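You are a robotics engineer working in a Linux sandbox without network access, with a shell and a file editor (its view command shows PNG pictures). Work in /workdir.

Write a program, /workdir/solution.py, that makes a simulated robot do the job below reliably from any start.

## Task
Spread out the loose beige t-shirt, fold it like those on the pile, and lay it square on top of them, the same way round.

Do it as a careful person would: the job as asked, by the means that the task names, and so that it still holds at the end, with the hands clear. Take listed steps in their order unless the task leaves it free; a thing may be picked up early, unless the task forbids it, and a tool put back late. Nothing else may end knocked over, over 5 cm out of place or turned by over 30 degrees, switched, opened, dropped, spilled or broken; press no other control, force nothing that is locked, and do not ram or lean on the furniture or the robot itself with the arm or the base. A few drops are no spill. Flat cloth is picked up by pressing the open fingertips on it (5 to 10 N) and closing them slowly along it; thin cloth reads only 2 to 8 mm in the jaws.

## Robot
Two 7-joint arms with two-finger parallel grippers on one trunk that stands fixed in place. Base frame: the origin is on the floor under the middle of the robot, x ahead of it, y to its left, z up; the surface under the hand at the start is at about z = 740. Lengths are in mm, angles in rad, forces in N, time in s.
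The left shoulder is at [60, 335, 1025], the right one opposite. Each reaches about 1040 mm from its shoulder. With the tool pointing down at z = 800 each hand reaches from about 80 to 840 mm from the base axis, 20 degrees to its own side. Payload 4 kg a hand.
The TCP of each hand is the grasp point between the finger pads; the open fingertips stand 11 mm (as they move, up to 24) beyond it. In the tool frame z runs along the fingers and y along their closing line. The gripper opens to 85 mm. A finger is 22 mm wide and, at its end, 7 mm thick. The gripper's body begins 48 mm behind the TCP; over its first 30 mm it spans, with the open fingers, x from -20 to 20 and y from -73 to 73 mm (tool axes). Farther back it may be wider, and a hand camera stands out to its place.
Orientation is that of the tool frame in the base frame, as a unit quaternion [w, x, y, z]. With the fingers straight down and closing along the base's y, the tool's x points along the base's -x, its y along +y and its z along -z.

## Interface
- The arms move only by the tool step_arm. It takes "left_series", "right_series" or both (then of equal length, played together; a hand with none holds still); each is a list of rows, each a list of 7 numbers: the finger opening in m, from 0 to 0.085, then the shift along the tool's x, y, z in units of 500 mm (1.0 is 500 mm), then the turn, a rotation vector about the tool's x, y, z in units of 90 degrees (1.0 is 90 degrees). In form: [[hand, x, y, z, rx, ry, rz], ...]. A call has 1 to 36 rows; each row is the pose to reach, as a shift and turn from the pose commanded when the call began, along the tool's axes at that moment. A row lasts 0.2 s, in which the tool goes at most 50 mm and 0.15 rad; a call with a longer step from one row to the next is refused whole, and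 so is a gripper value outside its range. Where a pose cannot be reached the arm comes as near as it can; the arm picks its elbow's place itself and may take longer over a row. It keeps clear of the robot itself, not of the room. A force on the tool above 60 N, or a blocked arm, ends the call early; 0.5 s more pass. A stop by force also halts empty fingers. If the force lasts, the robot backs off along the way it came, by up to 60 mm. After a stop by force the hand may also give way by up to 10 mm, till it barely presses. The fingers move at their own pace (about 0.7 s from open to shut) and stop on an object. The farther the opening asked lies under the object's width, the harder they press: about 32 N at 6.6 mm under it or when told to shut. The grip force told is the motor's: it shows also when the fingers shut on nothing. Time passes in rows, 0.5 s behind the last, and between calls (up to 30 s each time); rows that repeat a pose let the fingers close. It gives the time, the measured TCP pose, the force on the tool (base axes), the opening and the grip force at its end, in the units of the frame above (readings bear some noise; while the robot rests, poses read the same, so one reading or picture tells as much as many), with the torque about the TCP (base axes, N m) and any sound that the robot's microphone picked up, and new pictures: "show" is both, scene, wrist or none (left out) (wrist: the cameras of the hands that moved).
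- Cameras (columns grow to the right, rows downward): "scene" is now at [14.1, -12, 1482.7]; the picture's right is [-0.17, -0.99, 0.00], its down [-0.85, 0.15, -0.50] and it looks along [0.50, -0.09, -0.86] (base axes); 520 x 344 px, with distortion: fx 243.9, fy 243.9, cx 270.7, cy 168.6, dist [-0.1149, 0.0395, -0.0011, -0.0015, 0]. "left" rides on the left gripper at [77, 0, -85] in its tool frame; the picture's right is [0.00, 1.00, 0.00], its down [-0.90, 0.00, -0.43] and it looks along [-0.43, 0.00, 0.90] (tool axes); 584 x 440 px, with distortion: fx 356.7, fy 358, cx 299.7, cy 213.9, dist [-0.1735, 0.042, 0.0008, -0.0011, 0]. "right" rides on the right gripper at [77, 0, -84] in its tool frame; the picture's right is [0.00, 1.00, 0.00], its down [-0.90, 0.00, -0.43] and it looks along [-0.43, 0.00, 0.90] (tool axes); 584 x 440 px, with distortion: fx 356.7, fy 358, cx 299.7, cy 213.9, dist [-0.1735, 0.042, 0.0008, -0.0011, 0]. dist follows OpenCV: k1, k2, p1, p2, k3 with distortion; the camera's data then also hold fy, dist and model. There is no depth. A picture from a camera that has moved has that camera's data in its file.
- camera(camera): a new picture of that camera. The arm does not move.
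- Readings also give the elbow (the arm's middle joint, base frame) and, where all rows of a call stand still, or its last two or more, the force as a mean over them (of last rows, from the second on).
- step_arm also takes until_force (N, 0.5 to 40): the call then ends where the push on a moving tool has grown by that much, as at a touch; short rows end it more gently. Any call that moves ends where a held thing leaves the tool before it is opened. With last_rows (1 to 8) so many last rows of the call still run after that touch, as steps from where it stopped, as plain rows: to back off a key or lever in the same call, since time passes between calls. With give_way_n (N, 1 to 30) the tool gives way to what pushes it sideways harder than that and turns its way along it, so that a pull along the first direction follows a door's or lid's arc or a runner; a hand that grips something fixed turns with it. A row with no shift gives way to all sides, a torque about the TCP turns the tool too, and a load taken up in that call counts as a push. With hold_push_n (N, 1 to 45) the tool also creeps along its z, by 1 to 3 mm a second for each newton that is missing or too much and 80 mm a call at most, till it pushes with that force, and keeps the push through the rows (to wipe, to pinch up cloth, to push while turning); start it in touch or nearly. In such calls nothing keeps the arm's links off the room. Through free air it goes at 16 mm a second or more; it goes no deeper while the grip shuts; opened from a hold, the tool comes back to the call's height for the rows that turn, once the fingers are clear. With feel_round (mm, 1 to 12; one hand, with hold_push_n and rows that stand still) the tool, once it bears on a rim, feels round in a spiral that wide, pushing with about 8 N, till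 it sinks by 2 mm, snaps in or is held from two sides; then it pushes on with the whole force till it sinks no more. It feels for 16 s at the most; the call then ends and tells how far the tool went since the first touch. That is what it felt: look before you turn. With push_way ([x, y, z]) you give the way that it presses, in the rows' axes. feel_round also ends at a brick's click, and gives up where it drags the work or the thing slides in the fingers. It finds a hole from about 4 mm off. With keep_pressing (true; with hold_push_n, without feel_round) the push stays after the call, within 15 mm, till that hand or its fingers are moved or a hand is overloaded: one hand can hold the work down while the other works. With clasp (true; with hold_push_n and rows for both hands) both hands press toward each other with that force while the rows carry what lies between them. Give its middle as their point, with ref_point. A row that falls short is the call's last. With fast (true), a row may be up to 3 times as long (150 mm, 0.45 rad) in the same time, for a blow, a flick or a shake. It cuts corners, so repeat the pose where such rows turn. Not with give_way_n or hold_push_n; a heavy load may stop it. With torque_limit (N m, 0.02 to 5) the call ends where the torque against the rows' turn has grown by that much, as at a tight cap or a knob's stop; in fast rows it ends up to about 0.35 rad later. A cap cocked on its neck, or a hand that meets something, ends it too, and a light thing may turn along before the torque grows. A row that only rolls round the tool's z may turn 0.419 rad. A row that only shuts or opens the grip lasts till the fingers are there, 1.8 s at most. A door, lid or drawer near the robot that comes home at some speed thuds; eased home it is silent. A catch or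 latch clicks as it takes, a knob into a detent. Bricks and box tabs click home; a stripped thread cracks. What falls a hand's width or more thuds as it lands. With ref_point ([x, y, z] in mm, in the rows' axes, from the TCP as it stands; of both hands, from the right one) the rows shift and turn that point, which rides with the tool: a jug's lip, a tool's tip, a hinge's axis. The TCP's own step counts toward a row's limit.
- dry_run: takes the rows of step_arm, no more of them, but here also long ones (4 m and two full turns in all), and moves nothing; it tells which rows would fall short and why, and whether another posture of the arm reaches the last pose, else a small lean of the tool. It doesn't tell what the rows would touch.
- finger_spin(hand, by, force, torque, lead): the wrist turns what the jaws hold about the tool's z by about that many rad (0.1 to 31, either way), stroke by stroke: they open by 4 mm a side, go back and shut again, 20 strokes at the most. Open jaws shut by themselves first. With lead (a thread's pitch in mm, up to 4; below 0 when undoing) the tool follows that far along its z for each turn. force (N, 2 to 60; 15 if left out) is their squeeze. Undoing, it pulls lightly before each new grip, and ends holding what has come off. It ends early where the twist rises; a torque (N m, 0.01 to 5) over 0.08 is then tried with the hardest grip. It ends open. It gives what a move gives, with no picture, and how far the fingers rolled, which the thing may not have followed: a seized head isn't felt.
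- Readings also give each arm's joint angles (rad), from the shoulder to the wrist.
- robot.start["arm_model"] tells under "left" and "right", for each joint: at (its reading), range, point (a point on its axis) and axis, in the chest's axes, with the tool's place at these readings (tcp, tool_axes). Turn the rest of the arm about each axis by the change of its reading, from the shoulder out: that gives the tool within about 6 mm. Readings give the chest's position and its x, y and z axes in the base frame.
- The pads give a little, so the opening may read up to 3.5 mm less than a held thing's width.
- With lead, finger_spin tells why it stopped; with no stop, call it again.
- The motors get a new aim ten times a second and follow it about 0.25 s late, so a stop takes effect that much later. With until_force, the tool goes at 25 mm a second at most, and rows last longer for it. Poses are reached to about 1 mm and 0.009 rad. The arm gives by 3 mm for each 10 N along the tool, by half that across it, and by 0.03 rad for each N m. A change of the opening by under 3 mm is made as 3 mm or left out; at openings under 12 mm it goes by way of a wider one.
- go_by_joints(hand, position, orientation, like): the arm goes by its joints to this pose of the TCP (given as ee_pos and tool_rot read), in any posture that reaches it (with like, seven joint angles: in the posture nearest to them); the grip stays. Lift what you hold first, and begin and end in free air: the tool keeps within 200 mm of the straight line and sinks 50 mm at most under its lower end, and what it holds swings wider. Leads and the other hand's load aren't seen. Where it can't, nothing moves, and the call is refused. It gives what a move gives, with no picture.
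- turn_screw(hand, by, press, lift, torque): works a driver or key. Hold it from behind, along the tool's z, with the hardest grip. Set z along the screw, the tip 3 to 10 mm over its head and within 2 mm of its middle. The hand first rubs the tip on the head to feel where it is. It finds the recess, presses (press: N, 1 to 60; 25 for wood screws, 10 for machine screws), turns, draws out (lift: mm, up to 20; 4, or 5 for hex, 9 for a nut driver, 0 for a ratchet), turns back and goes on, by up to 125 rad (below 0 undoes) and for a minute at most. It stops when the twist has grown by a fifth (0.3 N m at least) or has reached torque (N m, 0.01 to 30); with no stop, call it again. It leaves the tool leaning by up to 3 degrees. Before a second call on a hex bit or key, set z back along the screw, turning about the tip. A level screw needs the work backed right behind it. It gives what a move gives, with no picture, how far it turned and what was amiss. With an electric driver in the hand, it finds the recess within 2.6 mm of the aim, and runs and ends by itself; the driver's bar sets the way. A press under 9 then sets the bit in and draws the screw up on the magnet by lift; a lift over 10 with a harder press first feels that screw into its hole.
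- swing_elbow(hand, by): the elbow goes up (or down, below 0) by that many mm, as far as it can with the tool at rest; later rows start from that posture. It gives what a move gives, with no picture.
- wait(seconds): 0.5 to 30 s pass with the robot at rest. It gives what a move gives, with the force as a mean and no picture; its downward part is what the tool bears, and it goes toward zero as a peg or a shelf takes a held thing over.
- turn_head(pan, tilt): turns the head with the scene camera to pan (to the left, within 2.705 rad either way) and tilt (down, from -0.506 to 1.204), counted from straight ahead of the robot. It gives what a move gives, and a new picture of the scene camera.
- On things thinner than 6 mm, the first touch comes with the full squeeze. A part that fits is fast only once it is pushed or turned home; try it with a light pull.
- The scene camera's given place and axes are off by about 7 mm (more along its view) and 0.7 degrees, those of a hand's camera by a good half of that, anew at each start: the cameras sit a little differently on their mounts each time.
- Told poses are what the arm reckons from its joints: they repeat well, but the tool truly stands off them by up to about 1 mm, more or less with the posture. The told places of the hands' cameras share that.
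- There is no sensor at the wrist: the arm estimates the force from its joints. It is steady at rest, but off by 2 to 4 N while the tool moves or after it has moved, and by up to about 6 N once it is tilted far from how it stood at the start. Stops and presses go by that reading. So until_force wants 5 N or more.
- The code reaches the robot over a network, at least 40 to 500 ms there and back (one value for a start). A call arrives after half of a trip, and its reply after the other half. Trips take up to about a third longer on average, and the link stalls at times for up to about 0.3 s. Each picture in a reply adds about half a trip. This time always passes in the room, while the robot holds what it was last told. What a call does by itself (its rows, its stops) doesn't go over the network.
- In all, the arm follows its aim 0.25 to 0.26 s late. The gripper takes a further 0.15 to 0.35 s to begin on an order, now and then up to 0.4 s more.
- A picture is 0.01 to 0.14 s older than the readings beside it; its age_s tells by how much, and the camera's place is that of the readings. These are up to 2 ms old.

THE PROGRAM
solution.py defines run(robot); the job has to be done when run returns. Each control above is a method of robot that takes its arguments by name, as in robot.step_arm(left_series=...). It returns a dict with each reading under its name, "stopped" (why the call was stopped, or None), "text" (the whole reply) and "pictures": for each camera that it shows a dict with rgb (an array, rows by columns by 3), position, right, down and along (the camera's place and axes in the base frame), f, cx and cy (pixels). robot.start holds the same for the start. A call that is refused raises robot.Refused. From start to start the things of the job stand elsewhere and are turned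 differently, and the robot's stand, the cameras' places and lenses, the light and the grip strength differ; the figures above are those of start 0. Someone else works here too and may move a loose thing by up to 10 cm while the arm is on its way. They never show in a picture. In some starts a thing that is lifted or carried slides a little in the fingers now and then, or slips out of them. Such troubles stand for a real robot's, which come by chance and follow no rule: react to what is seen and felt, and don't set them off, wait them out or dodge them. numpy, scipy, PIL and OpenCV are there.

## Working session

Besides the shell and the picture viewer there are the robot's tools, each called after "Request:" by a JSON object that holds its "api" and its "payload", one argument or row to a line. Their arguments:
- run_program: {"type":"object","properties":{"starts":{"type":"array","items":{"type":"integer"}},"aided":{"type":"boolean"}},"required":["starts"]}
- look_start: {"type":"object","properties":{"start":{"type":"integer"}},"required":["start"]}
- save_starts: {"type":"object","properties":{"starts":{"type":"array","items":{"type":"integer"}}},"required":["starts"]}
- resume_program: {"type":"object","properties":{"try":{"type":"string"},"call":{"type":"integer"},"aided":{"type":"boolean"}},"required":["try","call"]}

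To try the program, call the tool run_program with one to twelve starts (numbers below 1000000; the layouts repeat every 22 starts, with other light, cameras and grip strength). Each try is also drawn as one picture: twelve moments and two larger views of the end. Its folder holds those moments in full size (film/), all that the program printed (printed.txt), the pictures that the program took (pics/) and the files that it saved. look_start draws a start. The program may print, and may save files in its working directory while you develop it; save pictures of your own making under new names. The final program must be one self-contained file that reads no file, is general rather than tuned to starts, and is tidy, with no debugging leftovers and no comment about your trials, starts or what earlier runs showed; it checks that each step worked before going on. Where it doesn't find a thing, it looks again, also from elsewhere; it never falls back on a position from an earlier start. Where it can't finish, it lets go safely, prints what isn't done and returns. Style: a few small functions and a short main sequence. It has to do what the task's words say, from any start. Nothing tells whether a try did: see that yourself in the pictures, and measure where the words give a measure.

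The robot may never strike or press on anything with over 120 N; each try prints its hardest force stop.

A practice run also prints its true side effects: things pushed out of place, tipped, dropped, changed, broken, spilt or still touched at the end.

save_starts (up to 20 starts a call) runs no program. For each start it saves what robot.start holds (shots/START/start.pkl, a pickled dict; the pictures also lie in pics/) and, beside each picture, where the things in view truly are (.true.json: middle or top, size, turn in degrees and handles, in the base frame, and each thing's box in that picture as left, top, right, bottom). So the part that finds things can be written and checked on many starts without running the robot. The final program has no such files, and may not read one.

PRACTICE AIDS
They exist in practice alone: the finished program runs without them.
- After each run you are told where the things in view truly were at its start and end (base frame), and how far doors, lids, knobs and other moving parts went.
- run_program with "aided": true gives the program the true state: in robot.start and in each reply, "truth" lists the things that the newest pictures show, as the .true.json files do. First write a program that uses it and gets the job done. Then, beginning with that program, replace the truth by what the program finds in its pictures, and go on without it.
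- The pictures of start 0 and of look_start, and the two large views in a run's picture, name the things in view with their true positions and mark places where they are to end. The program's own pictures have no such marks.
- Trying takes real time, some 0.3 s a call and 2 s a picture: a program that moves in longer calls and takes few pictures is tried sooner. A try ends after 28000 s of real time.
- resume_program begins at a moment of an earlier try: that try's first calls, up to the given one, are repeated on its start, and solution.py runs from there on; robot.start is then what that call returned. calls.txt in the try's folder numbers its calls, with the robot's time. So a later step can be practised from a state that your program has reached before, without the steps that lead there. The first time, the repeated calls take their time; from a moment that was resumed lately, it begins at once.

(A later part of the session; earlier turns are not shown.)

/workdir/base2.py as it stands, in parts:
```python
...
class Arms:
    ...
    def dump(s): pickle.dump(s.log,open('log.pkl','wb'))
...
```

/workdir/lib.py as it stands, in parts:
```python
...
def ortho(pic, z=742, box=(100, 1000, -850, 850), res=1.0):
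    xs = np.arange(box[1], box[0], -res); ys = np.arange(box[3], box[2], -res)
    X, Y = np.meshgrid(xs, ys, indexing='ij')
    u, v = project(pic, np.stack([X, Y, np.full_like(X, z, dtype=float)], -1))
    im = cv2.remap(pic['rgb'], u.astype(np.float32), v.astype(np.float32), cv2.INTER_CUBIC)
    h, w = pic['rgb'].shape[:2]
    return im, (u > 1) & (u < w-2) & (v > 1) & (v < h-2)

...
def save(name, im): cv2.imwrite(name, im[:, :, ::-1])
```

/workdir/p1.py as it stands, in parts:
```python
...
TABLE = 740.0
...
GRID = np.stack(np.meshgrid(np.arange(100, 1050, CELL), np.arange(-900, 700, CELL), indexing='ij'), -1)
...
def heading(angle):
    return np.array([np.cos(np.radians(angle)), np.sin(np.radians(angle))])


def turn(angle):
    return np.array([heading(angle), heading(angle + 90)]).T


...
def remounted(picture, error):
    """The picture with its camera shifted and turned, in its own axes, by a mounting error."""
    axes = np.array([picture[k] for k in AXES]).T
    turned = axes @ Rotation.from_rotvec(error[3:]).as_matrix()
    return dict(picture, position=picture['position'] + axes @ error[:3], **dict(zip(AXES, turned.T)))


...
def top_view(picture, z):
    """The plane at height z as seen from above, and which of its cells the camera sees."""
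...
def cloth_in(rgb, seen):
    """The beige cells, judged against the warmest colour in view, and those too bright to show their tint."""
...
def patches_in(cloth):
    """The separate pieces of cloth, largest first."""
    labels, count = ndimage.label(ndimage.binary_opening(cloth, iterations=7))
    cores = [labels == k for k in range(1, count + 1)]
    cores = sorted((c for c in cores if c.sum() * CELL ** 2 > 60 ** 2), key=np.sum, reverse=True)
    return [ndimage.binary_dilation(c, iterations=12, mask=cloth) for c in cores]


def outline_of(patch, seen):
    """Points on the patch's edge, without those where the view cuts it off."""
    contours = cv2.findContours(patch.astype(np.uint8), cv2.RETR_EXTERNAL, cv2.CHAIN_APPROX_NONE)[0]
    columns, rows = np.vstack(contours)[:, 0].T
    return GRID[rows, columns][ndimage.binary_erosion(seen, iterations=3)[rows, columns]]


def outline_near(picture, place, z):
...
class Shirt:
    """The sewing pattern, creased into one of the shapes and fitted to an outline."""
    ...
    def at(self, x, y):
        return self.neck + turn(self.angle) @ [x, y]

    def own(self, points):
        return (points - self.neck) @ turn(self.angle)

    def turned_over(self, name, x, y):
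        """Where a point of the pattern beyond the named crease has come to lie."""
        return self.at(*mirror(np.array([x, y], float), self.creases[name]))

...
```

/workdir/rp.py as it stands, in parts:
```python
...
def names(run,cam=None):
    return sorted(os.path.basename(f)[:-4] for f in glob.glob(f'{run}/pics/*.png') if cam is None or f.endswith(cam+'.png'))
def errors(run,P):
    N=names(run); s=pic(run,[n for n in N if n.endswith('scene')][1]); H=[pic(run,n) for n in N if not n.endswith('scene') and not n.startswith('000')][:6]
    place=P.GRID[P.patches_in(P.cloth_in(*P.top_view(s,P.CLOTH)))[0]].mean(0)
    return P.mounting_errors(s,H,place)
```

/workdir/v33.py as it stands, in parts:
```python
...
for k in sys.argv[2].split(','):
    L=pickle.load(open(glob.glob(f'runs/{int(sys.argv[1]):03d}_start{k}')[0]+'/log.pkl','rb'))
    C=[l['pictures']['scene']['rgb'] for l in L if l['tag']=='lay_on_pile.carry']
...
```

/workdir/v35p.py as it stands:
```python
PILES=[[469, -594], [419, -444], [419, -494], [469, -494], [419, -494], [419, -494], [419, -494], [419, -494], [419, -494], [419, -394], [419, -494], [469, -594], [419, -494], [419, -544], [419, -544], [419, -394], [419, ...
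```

View /workdir/pics/s.png

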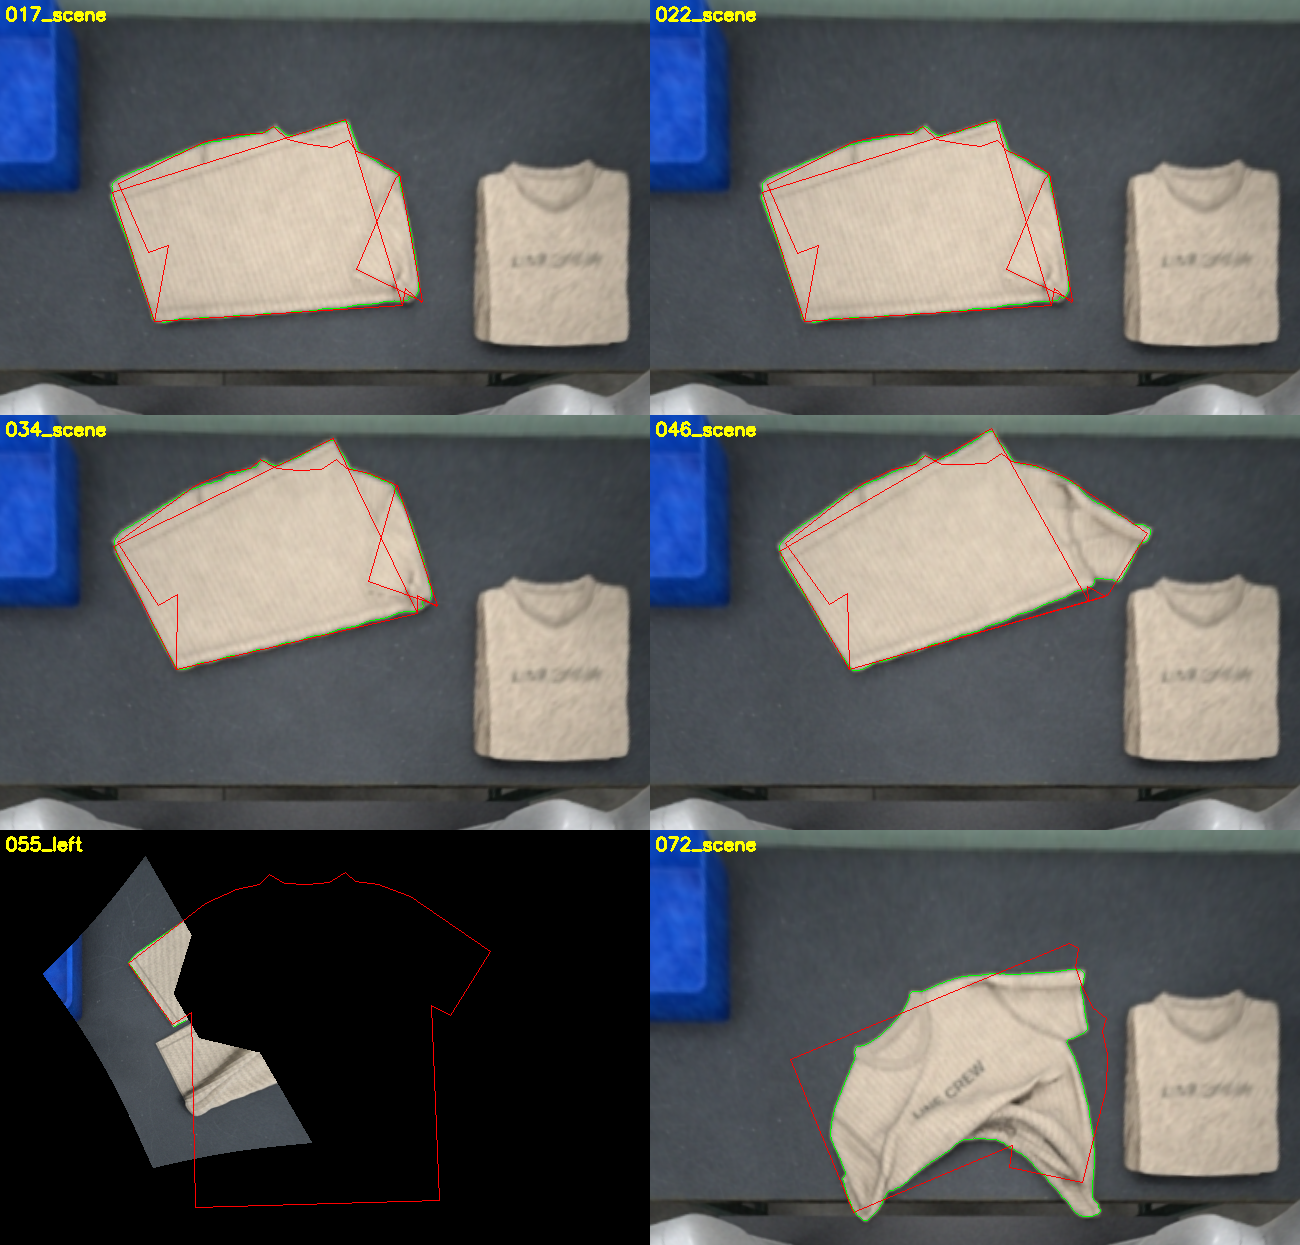

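```bash
cd /workdir && cat > v40.py <<'EOF'
# the left hand's view of the hem's corner, in runs without a log
import sys,cv2,glob,pickle,os,numpy as np,rp,p1 as P
from multiprocessing import Pool
def one(run):
    try:
        N=rp.names(run); n=[x for x in N if x.endswith('left') and int(x[:3])>20]
        if not n: return None
        n=n[0]; E=rp.errors(run,P); s=[x for x in N if x.endswith('scene') and x<n][-2]
        p=P.remounted(rp.pic(run,s),E['scene']); rgb,seen=P.top_view(p,P.CLOTH); sh=P.Shirt(P.outline_of(P.patches_in(P.cloth_in(rgb,seen))[0],seen),'hem up')
        yaw=sh.angle+2*(sh.creases['hem'][0]-180); way=P.turn(yaw)@[-125,65]
        exp=sh.turned_over('hem',P.HEM,P.HALF_WIDTH)+way+P.turn(yaw)@[-20,-30]
        return dict(run=run,pic=P.remounted(rp.pic(run,n),E['left']),yaw=yaw,expected=exp,shirt=sh)
    except Exception as e: print(run,repr(e))
if __name__=='__main__':
    R=[r for g in sys.argv[1:] for r in sorted(glob.glob(f'runs/{g}_start*'))]
    D=[d for d in Pool(2).map(one,R) if d]; pickle.dump(D,open('corner.pkl','wb')); print(len(D))
EOF
time python v40.py 043 046 047
cat > v41.py <<'EOF'
import pickle,cv2,numpy as np,p1 as P,sys
from lib import save
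D=pickle.load(open('corner.pkl','rb')); ims=[]
for d in D:
    p,yaw,e=d['pic'],d['yaw'],d['expected']; rgb,seen=P.top_view(p,P.CLOTH); pa=P.patches_in(P.cloth_in(rgb,seen))
    o=P.outline_near(p,e,P.CLOTH); o=o[np.linalg.norm(o-e,axis=1)<70]; c=o[np.argmax(o@P.heading(yaw+68))]
    sc=d['shirt'].at(-272,278)
    print(d['run'][-12:],len(pa),'corner-exp',((c-e)@P.turn(yaw)).round(),'sleeve corner-exp',((sc-e)@P.turn(yaw)).round(),round(yaw))
    im=np.ascontiguousarray(rgb.clip(0,255).astype('u1')); px=lambda q:tuple(int(v) for v in ((q-P.GRID[0,0])/P.CELL)[::-1])
    cv2.circle(im,px(e),35,(0,255,255)); cv2.circle(im,px(c),3,(255,0,0),-1); cv2.circle(im,px(sc),3,(0,0,255),-1)
    u,v=px(e); im=np.ascontiguousarray(im[v-100:v+110,u-110:u+100][::-1,::-1]); cv2.putText(im,d['run'][-3:],(5,20),0,.6,(255,255,0),2); ims.append(im)
while len(ims)%6: ims.append(ims[0]*0)
save('pics/s.png',np.vstack([np.hstack(ims[i:i+6]) for i in range(0,len(ims),6)]))
EOF
python v41.py
```

```text
35
043_start198 1 corner-exp [-11.  28.] sleeve corner-exp [  7. -70.] 30
043_start199 1 corner-exp [-14.   1.] sleeve corner-exp [  7. -71.] 30
043_start204 3 corner-exp [-13.  -4.] sleeve corner-exp [  8. -71.] 30
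043_start205 2 corner-exp [-11.   8.] sleeve corner-exp [  9. -72.] 30
043_start206 2 corner-exp [-7. -2.] sleeve corner-exp [ 10. -73.] 31
043_start207 1 corner-exp [-6. 27.] sleeve corner-exp [ 10. -73.] 32
043_start208 2 corner-exp [-14.  10.] sleeve corner-exp [  7. -71.] 30
043_start209 2 corner-exp [-14.   3.] sleeve corner-exp [  2. -68.] 30
043_start210 2 corner-exp [-9.  0.] sleeve corner-exp [  9. -71.] 30
043_start211 2 corner-exp [-15.   2.] sleeve corner-exp [  3. -67.] 29
043_start212 2 corner-exp [-14.  11.] sleeve corner-exp [  4. -69.] 31
043_start213 2 corner-exp [-14.  11.] sleeve corner-exp [  6. -70.] 31
046_start214 2 corner-exp [-12.  -3.] sleeve corner-exp [  6. -70.] 29
046_start215 1 corner-exp [-14.  24.] sleeve corner-exp [  2. -67.] 29
046_start216 2 corner-exp [-10.  11.] sleeve corner-exp [  7. -70.] 30
046_start217 2 corner-exp [-3. -4.] sleeve corner-exp [ 13. -75.] 31
046_start218 3 corner-exp [-10.  -3.] sleeve corner-exp [ 12. -74.] 31
046_start219 2 corner-exp [-16.   4.] sleeve corner-exp [  4. -69.] 30
046_start220 2 corner-exp [-11.   3.] sleeve corner-exp [  4. -68.] 29
046_start221 2 corner-exp [-4.  1.] sleeve corner-exp [ 16. -76.] 32
046_start222 2 corner-exp [-17.  12.] sleeve corner-exp [  4. -68.] 30
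046_start223 1 corner-exp [-11.  28.] sleeve corner-exp [  9. -72.] 30
046_start229 1 corner-exp [-15.  22.] sleeve corner-exp [  9. -72.] 30
047_start230 3 corner-exp [ 47. -47.] sleeve corner-exp [  3. -68.] 30
047_start231 2 corner-exp [-8.  9.] sleeve corner-exp [  9. -72.] 30
047_start232 2 corner-exp [-17.   0.] sleeve corner-exp [  9. -72.] 29
047_start233 2 corner-exp [-16.   9.] sleeve corner-exp [  3. -68.] 29
047_start234 2 corner-exp [-18.   9.] sleeve corner-exp [  2. -68.] 30
047_start235 2 corner-exp [-15.  12.] sleeve corner-exp [  4. -70.] 30
047_start236 2 corner-exp [-11.  -5.] sleeve corner-exp [  6. -70.] 30
047_start237 2 corner-exp [-15.  11.] sleeve corner-exp [  6. -70.] 30
047_start238 2 corner-exp [-14.  11.] sleeve corner-exp [  7. -71.] 31
047_start239 2 corner-exp [-15.   5.] sleeve corner-exp [  6. -69.] 30
047_start240 2 corner-exp [-7.  9.] sleeve corner-exp [ 12. -74.] 31
047_start241 2 corner-exp [-13.  11.] sleeve corner-exp [  7. -71.] 31
real	0m16.731s
user	0m27.133s
sys	0m1.927s
```

View /workdir/pics/s.png

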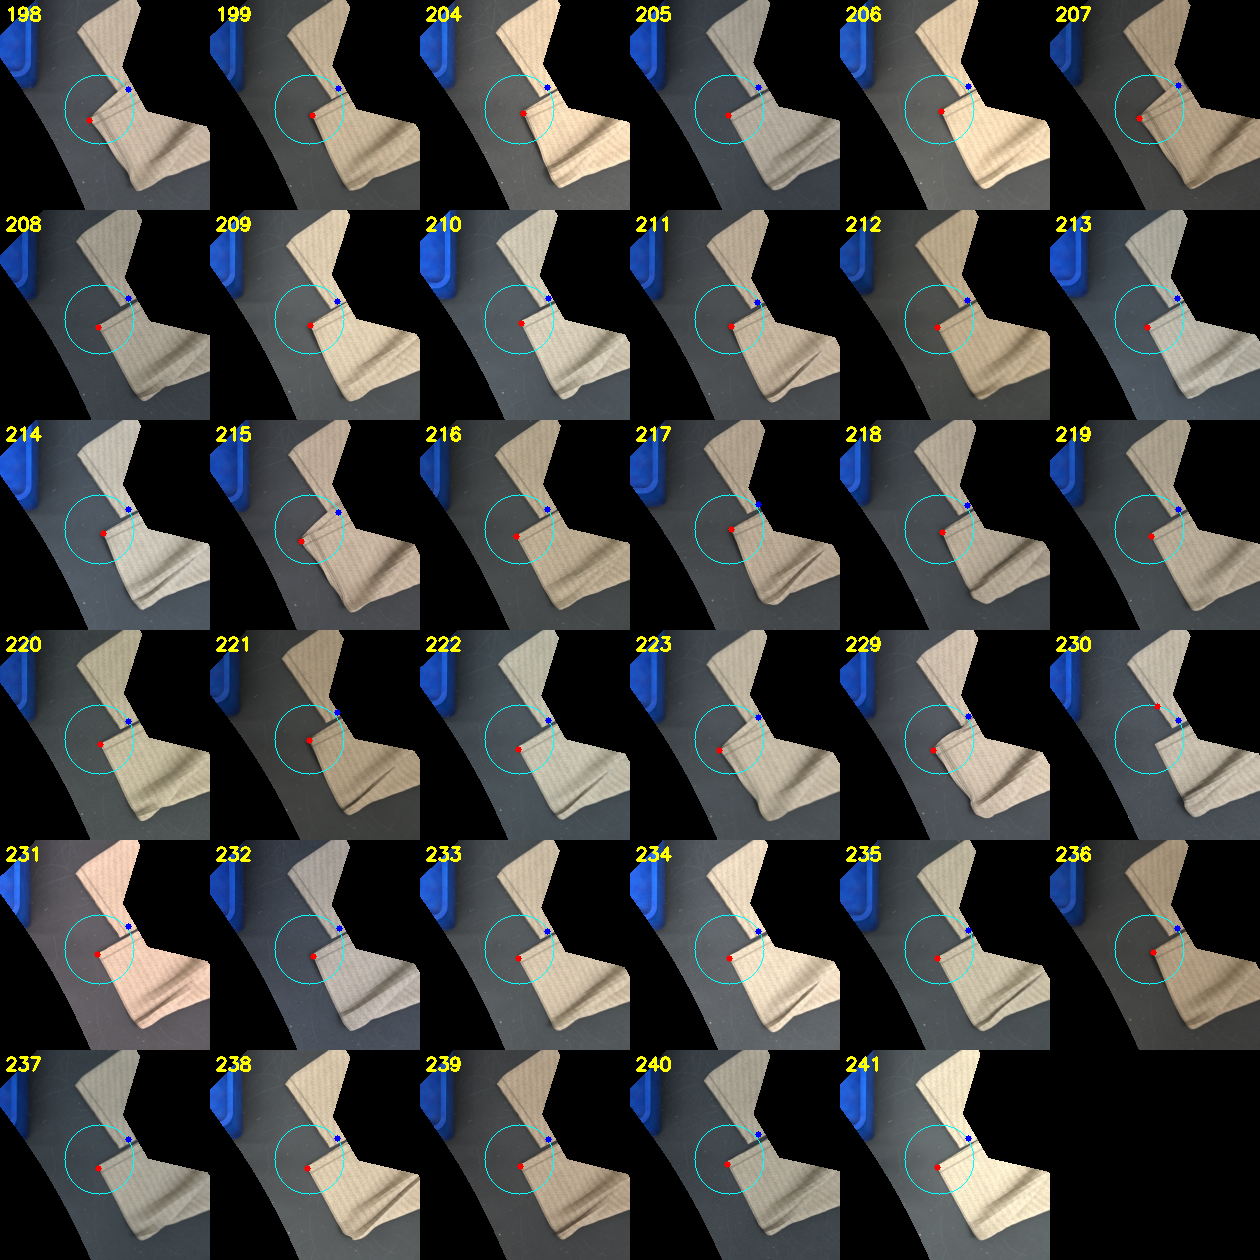

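```bash
cd /workdir && cat > v42.py <<'EOF'
# end pictures and edges against the pile's true box, for runs without a log
import sys,glob,cv2,numpy as np,rp
from p1 import *
import p1 as P
from lib import ortho,save
from v35p import PILES
from multiprocessing import Pool
rel=(-230,230,-200,200); res=1.25
def one(r):
    k=int(r.split('start')[-1]); c=np.array(PILES[k%22],float); N=rp.names(r,'right')
    if len(N)<8: return None
    E=rp.errors(r,P); get=lambda n:remounted(rp.pic(r,n),E['right'])
    T=get(N[-2]); s=Shirt(outline_near(T,T['position'][:2],TABLE+12),'folded'); o=s.own(s.outline); before=np.ptp(o,axis=0)
    F=get(N[-1]); o=(outline_near(F,c,790)-c)@turn(1)
    mid=o[np.abs(o[:,1])<100]; band=o[np.abs(o[:,0]+10)<140]
    v=[-np.median(mid[mid[:,0]<0,0])-186,-o[:,0].min()-186,o[:,0].max()-186,np.median(o[(np.abs(o[:,1])<35)&(o[:,0]>0),0])-165,np.median(band[band[:,1]>0,1])-143,-np.median(band[band[:,1]<0,1])-143,o[:,1].max()-143,-o[:,1].min()-143,*np.ptp(o,axis=0),*before]
    box=(c[0]+rel[0],c[0]+rel[1],c[1]+rel[2],c[1]+rel[3]); im=np.ascontiguousarray(ortho(F,795,box,res)[0])
    cv2.rectangle(im,(int((rel[3]-143)/res),int((rel[1]-186)/res)),(int((rel[3]+143)/res),int((rel[1]+186)/res)),(0,255,0))
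    cv2.putText(im,f"{k}",(5,22),0,.6,(255,0,0),2)
    return k,v,im
if __name__=='__main__':
    R=[x for x in Pool(2).map(one,[r for g in sys.argv[1:] for r in sorted(glob.glob(f'runs/{int(g):03d}_start*'))]) if x]
    for k,v,_ in R: print(k,'near %4.0f (max %4.0f) peak %4.0f neck %4.0f | left %4.0f right %4.0f | max l %4.0f r %4.0f | size %4.0f %4.0f  table %4.0f %4.0f'%tuple(v))
    print('median',np.median([x[1] for x in R],0).round()); ims=[x[2] for x in R]
    while len(ims)%4: ims.append(ims[0]*0)
    save('pics/s.png',np.vstack([np.hstack(ims[i:i+4]) for i in range(0,len(ims),4)]))
EOF
python v42.py 47; python v31.py 46 | tail -13
```

```text
231 near  nan (max    3) peak   -4 neck   -4 | left   -7 right   -1 | max l   -2 r    9 | size  371  292  table  369  282
232 near  nan (max    1) peak    6 neck    8 | left  -10 right    6 | max l   -6 r   16 | size  379  295  table  376  296
233 near  nan (max    1) peak   -4 neck   -4 | left   14 right  -10 | max l   28 r   -4 | size  369  310  table  377  294
234 near  nan (max   -5) peak    2 neck    8 | left   -0 right   -4 | max l   11 r   -1 | size  369  297  table  380  295
235 near  nan (max    1) peak    2 neck   -0 | left    8 right   -5 | max l   14 r   -3 | size  375  297  table  374  298
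236 near  nan (max    3) peak   -2 neck   -2 | left   -3 right   -7 | max l   -0 r   -2 | size  373  284  table  376  281
237 near  nan (max   -5) peak    4 neck    4 | left    3 right   -5 | max l    7 r    1 | size  371  294  table  368  286
238 near  nan (max   -1) peak    6 neck    0 | left    4 right   -9 | max l    7 r    3 | size  377  296  table  373  289
239 near  nan (max    7) peak   -6 neck   -8 | left    4 right   -9 | max l   12 r   -5 | size  374  293  table  369  276
240 near  nan (max   -5) peak   -0 neck    0 | left    2 right  -13 | max l    9 r   -5 | size  367  291  table  365  285
241 near  nan (max   -1) peak    2 neck    2 | left   -3 right   -7 | max l    7 r   -2 | size  373  292  table  371  281
median [ nan   1.   2.   0.   2.  -7.   7.  -2. 373. 294. 373. 286.]
214 near  nan peak    2 neck   -2 | left   -1 right  -12 | max l   10 r   -8 | size  373  288  table  380  284
215 near  nan peak   -4 neck   -4 | left   -3 right   -1 | max l    3 r    5 | size  367  294  table  370  288
216 near  nan peak    0 neck   -2 | left   -5 right   -1 | max l   -2 r    4 | size  375  287  table  367  282
217 near  nan peak    4 neck   -3 | left   -5 right    3 | max l    1 r    6 | size  373  293  table  377  286
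218 near  nan peak    2 neck   -2 | left   -5 right   -0 | max l    2 r    5 | size  373  293  table  377  284
219 near  -19 peak   10 neck    6 | left    7 right    4 | max l   11 r   12 | size  385  309  table  376  288
220 near  nan peak    2 neck   -3 | left   -5 right    2 | max l   -0 r    7 | size  373  293  table  368  283
221 near  nan peak   -3 neck   -6 | left    1 right   -1 | max l    8 r    7 | size  363  301  table  370  293
222 near  nan peak   -4 neck   -8 | left   -9 right   -1 | max l   -4 r    7 | size  369  289  table  372  286
223 near  nan peak    2 neck    2 | left   -7 right    1 | max l   -2 r   10 | size  373  294  table  373  282
229 near  nan peak   -4 neck   -2 | left   -7 right   -5 | max l    2 r   -1 | size  363  287  table  374  278
run 46 median [ nan   2.  -2.  -5.  -1.   2.   6. 373. 293. 373. 284.]
numpy/_core/fromnumeric.py:3860: RuntimeWarning: Mean of empty slice.
  return _methods._mean(a, axis=axis, dtype=dtype,
numpy/_core/_methods.py:144: RuntimeWarning: invalid value encountered in scalar divide
  ret = ret.dtype.type(ret / rcount)
numpy/_core/fromnumeric.py:3860: RuntimeWarning: Mean of empty slice.
  return _methods._mean(a, axis=axis, dtype=dtype,
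numpy/_core/_methods.py:144: RuntimeWarning: invalid value encountered in scalar divide
  ret = ret.dtype.type(ret / rcount)
numpy/_core/fromnumeric.py:3860: RuntimeWarning: Mean of empty slice.
  return _methods._mean(a, axis=axis, dtype=dtype,
numpy/_core/_methods.py:144: RuntimeWarning: invalid value encountered in scalar divide
  ret = ret.dtype.type(ret / rcount)
```

View /workdir/pics/s.png

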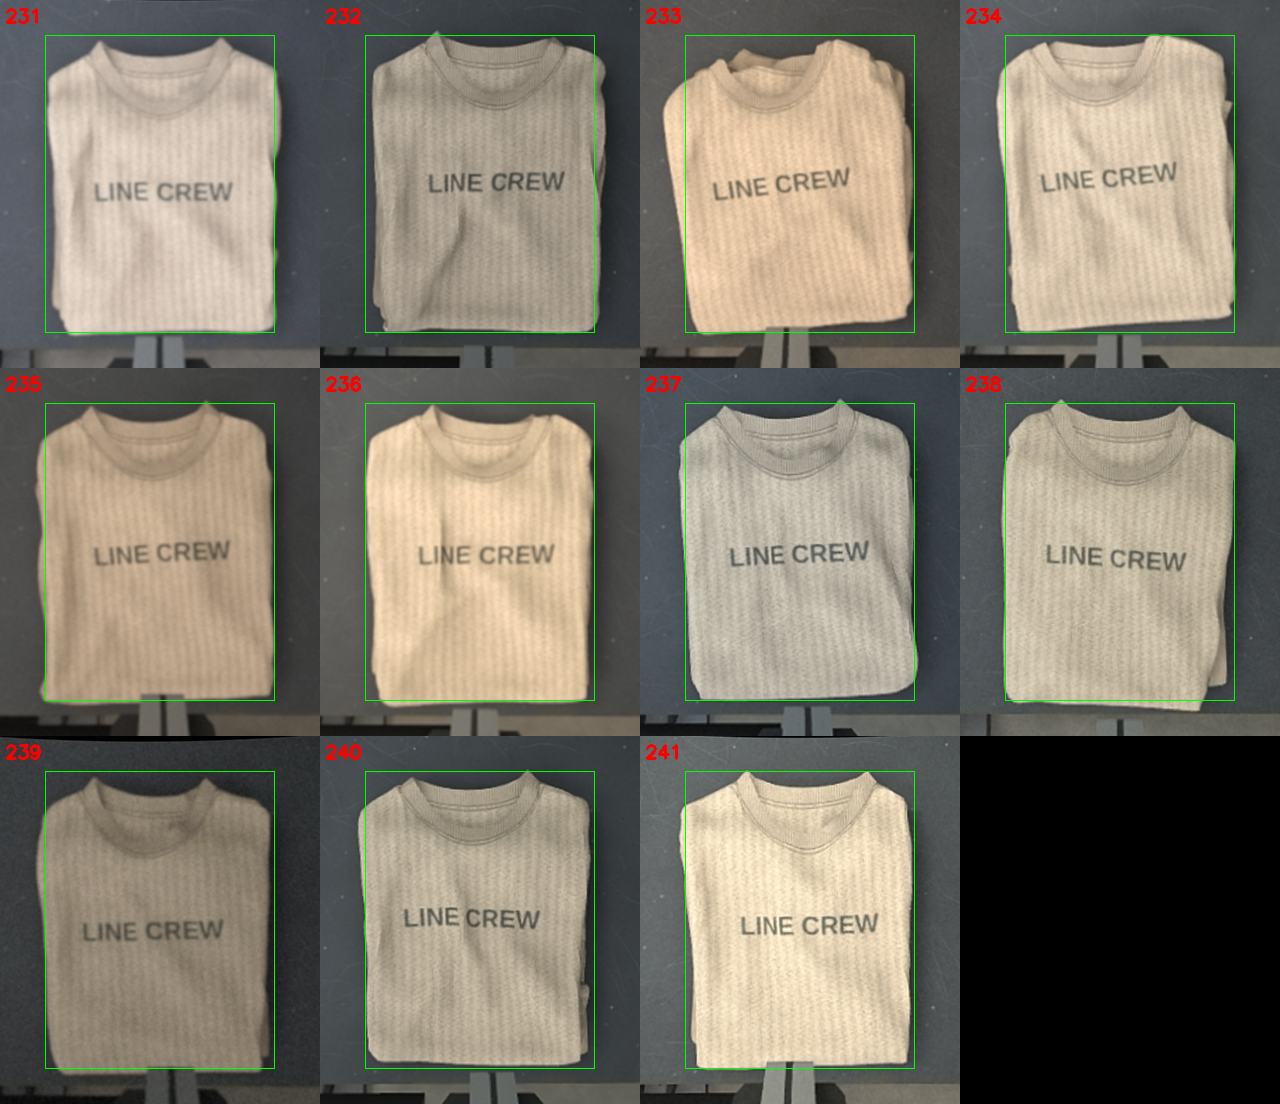

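View /workdir/runs/047_start233/film.png

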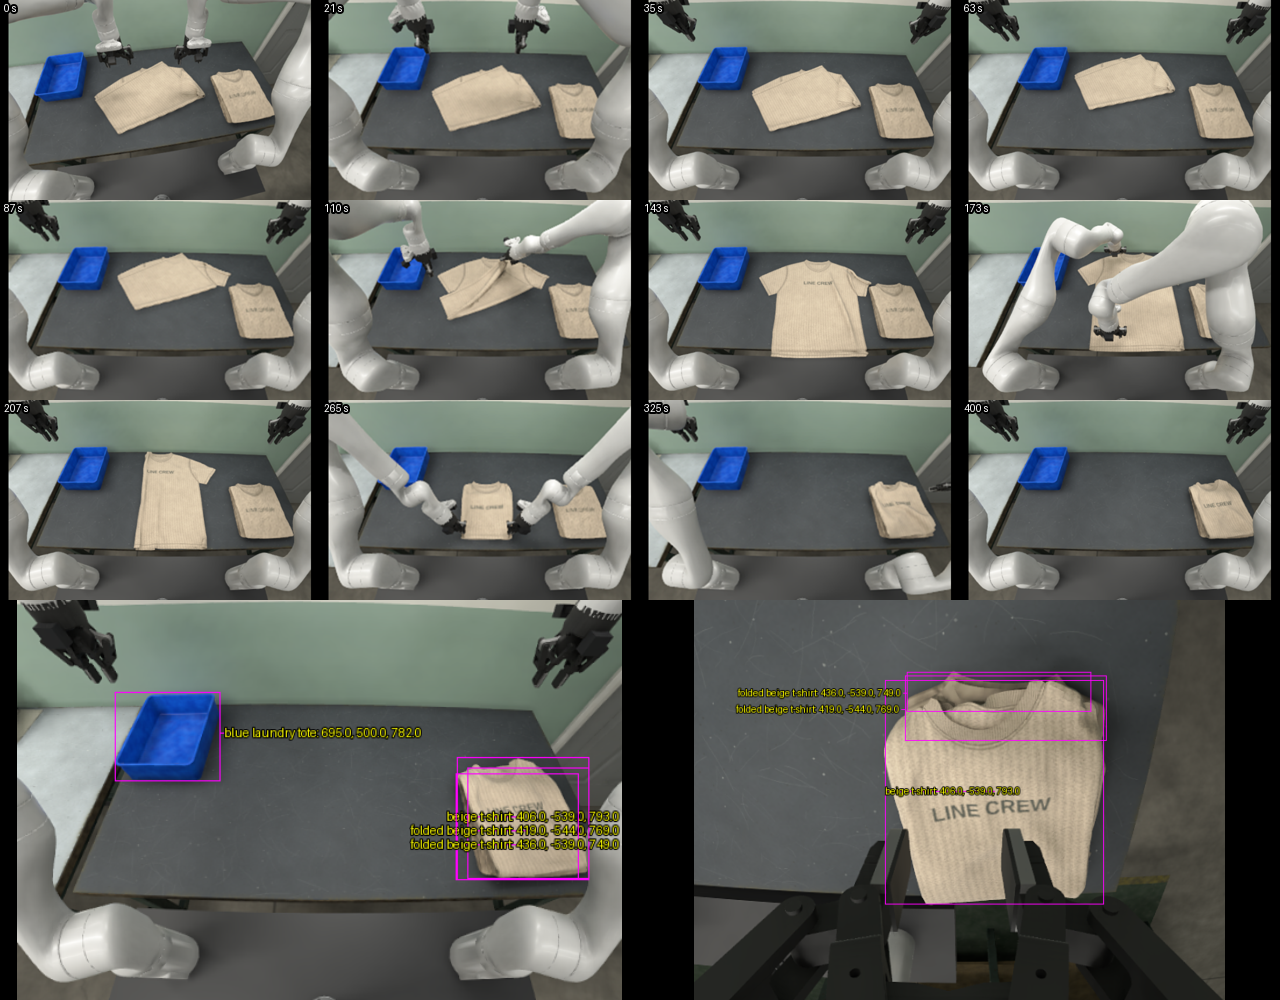

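```bash
cd /workdir && tail -50 runs/047_start233/calls.txt | paste - - - - -; ls runs/047_start233/film runs/047_start233/pics/*.png | tail -30; cat v36.py; cat x5.py; cat cur.txt
```

```text
105 273.1 s step_arm	106 274.3 s go_by_joints	107 277.6 s step_arm	108 278.9 s go_by_joints	109 280.1 s turn_head
110 283.1 s step_arm	111 287.1 s step_arm	112 291.0 s step_arm	113 292.8 s step_arm	114 294.9 s step_arm
115 296.2 s step_arm	116 298.9 s step_arm	117 301.1 s step_arm	118 306.6 s step_arm	119 314.5 s step_arm
120 317.1 s step_arm	121 320.1 s step_arm	122 325.4 s step_arm	123 333.4 s go_by_joints	124 335.9 s step_arm
125 340.2 s go_by_joints	126 343.4 s step_arm	127 345.5 s step_arm	128 347.6 s step_arm	129 349.3 s step_arm
130 351.5 s step_arm	131 352.7 s step_arm	132 354.2 s step_arm	133 356.3 s step_arm	134 358.4 s step_arm
135 360.1 s step_arm	136 362.0 s step_arm	137 363.2 s step_arm	138 366.1 s step_arm	139 368.9 s step_arm
140 371.0 s step_arm	141 372.6 s step_arm	142 374.8 s step_arm	143 375.9 s step_arm	144 377.4 s step_arm
145 379.3 s step_arm	146 381.5 s step_arm	147 383.2 s step_arm	148 385.1 s step_arm	149 386.2 s step_arm
150 389.1 s step_arm	151 390.9 s step_arm	152 393.4 s step_arm	153 396.5 s step_arm	154 399.7 s go_by_joints
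runs/047_start233/pics/047_scene.png
runs/047_start233/pics/048_scene.png
runs/047_start233/pics/056_left.png
runs/047_start233/pics/073_scene.png
runs/047_start233/pics/074_scene.png
runs/047_start233/pics/084_scene.png
runs/047_start233/pics/086_scene.png
runs/047_start233/pics/101_scene.png
runs/047_start233/pics/103_scene.png
runs/047_start233/pics/117_scene.png
runs/047_start233/pics/118_scene.png
runs/047_start233/pics/132_scene.png
runs/047_start233/pics/133_right.png
runs/047_start233/pics/134_right.png
runs/047_start233/pics/135_scene.png
runs/047_start233/pics/178_right.png

runs/047_start233/film:
00_0s.png
01_21s.png
02_35s.png
03_63s.png
04_87s.png
05_110s.png
06_143s.png
07_173s.png
08_207s.png
09_265s.png
10_325s.png
11_400s.png
# aided: before and after the smoothing
import pickle,sys,glob,numpy as np
from v35p import PILES
for run in sys.argv[1:]:
  A=[]
  for r in sorted(glob.glob(f'runs/{int(run):03d}_*'),key=lambda s:int(s.split('start')[-1])):
    k=int(r.split('start')[-1]); L=pickle.load(open(r+'/log.pkl','rb')); c=np.array(PILES[k%22],float); v=[]
    for tag in('end','check_pile.from_above'):
        b=[t for t in [l for l in L if l['tag']==tag][-1]['truth'] if 'own_corners' in t][0]
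        C=np.array(b['corners']); n=C[np.argsort(C[:,0])[:2]]; n=n[np.argsort(-n[:,1])]; f=C[np.argsort(C[:,0])[2:]]; f=f[np.argsort(-f[:,1])]
        v+=[*(c[0]-186-n[:,0]),b['neck'][0]-c[0]-165,b['neck'][1]-c[1],b['neck'][0]+21-n[:,0].mean(),b['top_z']-779,*(n[:,1]-c[1]),*(f[:,1]-c[1])]
    A.append(v); f='near %3.0f %3.0f neck %3.0f y %3.0f len %3.0f h %2.0f ny %3.0f %4.0f fy %3.0f %4.0f'
    print(k,(f+'  >>  '+f)%tuple(v))
  print('med',(f+'  >>  '+f)%tuple(np.median(A,0)))

# ---- experiment: smoothing on the pile
def restore_laid(robot, arms, runs):
    import glob
    bench=Bench(robot,arms)
    for r in [open('/workdir/cur.txt').read().strip()]:
        X=open(r+'/log.txt').read().split('\n')
        key=f"t={robot.start['t']} "; pos=str(np.round(robot.start['right_ee_pos']).astype(int).tolist())
        if True:
            L=_pk.load(open(r+'/log.pkl','rb')); bench.errors=[l for l in L if 'errors' in l][-1]['errors']
            w=[x for x in X if x.startswith('SEE')][0].replace('[',' ').replace(']',' ').split()
            bench.far_edge=float(w[w.index('far')+1]); bench.top=float(w[w.index('top')+1]); p=np.array([float(w[w.index('pile')+i]) for i in (1,2)])
            st=arms.state; arms.state=[l for l in L if l['tag']=='lay_on_pile.from_above'][0]; pic=bench.picture('right'); arms.state=st
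            bench.measure_pile(pic,p)
            return bench,int(r.split('start')[-1])
PILES=[[469, -594], [419, -444], [419, -494], [469, -494], [419, -494], [419, -494], [419, -494], [419, -494], [419, -494], [419, -394], [419, -494], [469, -594], [419, -494], [419, -544], [419, -544], [419, -394], [419, -494], [419, -494], [469, -594], [419, -494], [419, -544], [419, -494]]
def look(arms,bench,k,tag):
    bench.from_above(bench.pile.middle(), bench.top + 20); _PICS[-1]['tag']='end'; _PICS[-1]['k']=k; _PICS[-1]['name']=tag
    b=[t for t in arms.state['truth'] if 'own_corners' in t][0]; c=np.array(PILES[k%22],float)
    C=np.array(b['corners']); n=C[np.argsort(C[:,0])[:2]]; n=n[np.argsort(-n[:,1])]
    _log('RES',k,tag,'near l/r %4.0f %4.0f neck %4.0f y %4.0f len %4.0f height %3.0f hem %3.0f %3.0f'%(*(c[0]-186-n[:,0]),b['neck'][0]-c[0]-165,b['neck'][1]-c[1],b['neck'][0]+21-n[:,0].mean(),b['top_z']-779,*(b['neck'][0]-np.array(b['own_corners'])[:2,0])),'near y',(n[:,1]-c[1]).round())
def tug(arms,bench,x,ys,by,force=6,gap=40,out=0):
    pile=bench.pile
    for y in ys:
        p=pile.middle()+turn(pile.angle)@[x,y]; spots={'right':(p,level('right',p,180+pile.angle))}
        arms.hover(spots,gap,bench.top+110); push=arms.press(spots,gap,force,bench.top+(20 if x<0 else 12))
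        arms.shift({'right':[[*(turn(pile.angle)@[by,out*np.sign(y)]),0]]},step=6,**push)
        arms.release(['right'],gap+5,70)
def _main(robot):
    arms=Arms(robot); bench,k=restore_laid(robot,arms,'043'); _log('START',k,_tm.ctime())
    tug(arms,bench,130,[-100,100],18); look(arms,bench,k,'f18')
    tug(arms,bench,145,[100,-100],18); look(arms,bench,k,'f36')
/workdir/runs/043_start205
```

```bash
cd /workdir && cat > v43.py <<'EOF'
import sys,glob,numpy as np,cv2,rp
from PIL import Image
from lib import save,ortho
ims=[]
for k in sys.argv[2].split(','):
    r=glob.glob(f'runs/{int(sys.argv[1]):03d}_start{k}')[0]; N=rp.names(r,'right'); T=rp.pic(r,N[-2]); c=T['position'][:2]-[20,0]
    row=[cv2.resize(ortho(T,752,(c[0]-230,c[0]+230,c[1]-200,c[1]+200),1.2)[0],(330,380))]
    for f in sorted(glob.glob(r+'/film/*.png'))[-2:]:
        a=np.array(Image.open(f).convert('RGB')); h,w=a.shape[:2]; a=a[int(.3*h):int(.85*h),int(.62*w):]; a=cv2.resize(a,(400,380),interpolation=cv2.INTER_CUBIC); cv2.putText(a,k+' '+f[-8:-4],(5,22),0,.6,(255,0,0),2); row.append(a)
    ims.append(np.hstack(row))
save('pics/s.png',np.vstack(ims))
EOF
python v43.py 47 233,234,232; python v36.py 46
```

```text
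214 near   7 -15 neck -18 y  -1 len 350 h 45 ny 117 -136 fy 145 -125  >>  near  12 -10 neck  -1 y   4 len 372 h 38 ny 116 -138 fy 148 -129
215 near -10 -12 neck  -4 y  -9 len 357 h 43 ny 116 -127 fy 141 -150  >>  near  -6  -8 neck  -1 y -12 len 364 h 36 ny 117 -127 fy 139 -152
216 near -16  -7 neck  -9 y  -5 len 352 h 49 ny 127 -123 fy 135 -145  >>  near -14  -5 neck   0 y  -5 len 362 h 41 ny 126 -122 fy 136 -148
217 near  -1 -19 neck -18 y   2 len 344 h 50 ny 114 -139 fy 133 -137  >>  near   2 -15 neck  -3 y   2 len 362 h 41 ny 113 -141 fy 137 -132
218 near  -4 -14 neck -25 y  -2 len 338 h 50 ny 120 -134 fy 138 -130  >>  near  -1 -13 neck   0 y  -1 len 365 h 41 ny 120 -135 fy 146 -131
219 near   2  -6 neck  -4 y  17 len 366 h 47 ny 127 -143 fy 150 -128  >>  near  -1 -16 neck   4 y  21 len 368 h 39 ny 134 -152 fy 152 -131
220 near -11  -7 neck -14 y   1 len 349 h 48 ny 125 -134 fy 133 -140  >>  near  -4  -5 neck  -3 y   1 len 364 h 41 ny 121 -134 fy 140 -143
221 near  -7 -33 neck -27 y   5 len 325 h 49 ny 121 -138 fy 150 -143  >>  near  -6 -32 neck -15 y  -1 len 338 h 38 ny 123 -140 fy 144 -140
222 near  -3  -9 neck -16 y  -4 len 350 h 48 ny 119 -138 fy 133 -136  >>  near   0  -7 neck  -4 y  -6 len 364 h 40 ny 117 -138 fy 128 -150
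223 near -14 -13 neck  -3 y -11 len 356 h 47 ny 116 -137 fy 134 -150  >>  near  -6 -13 neck   3 y -15 len 366 h 40 ny 113 -136 fy 139 -137
229 near  -2 -20 neck  -8 y  13 len 353 h 45 ny 119 -133 fy 141 -122  >>  near  -1 -16 neck  -2 y   9 len 362 h 39 ny 117 -134 fy 141 -126
med near  -4 -13 neck -14 y  -1 len 350 h 48 ny 119 -136 fy 138 -137  >>  near  -1 -13 neck  -1 y  -1 len 364 h 40 ny 117 -136 fy 140 -137
```

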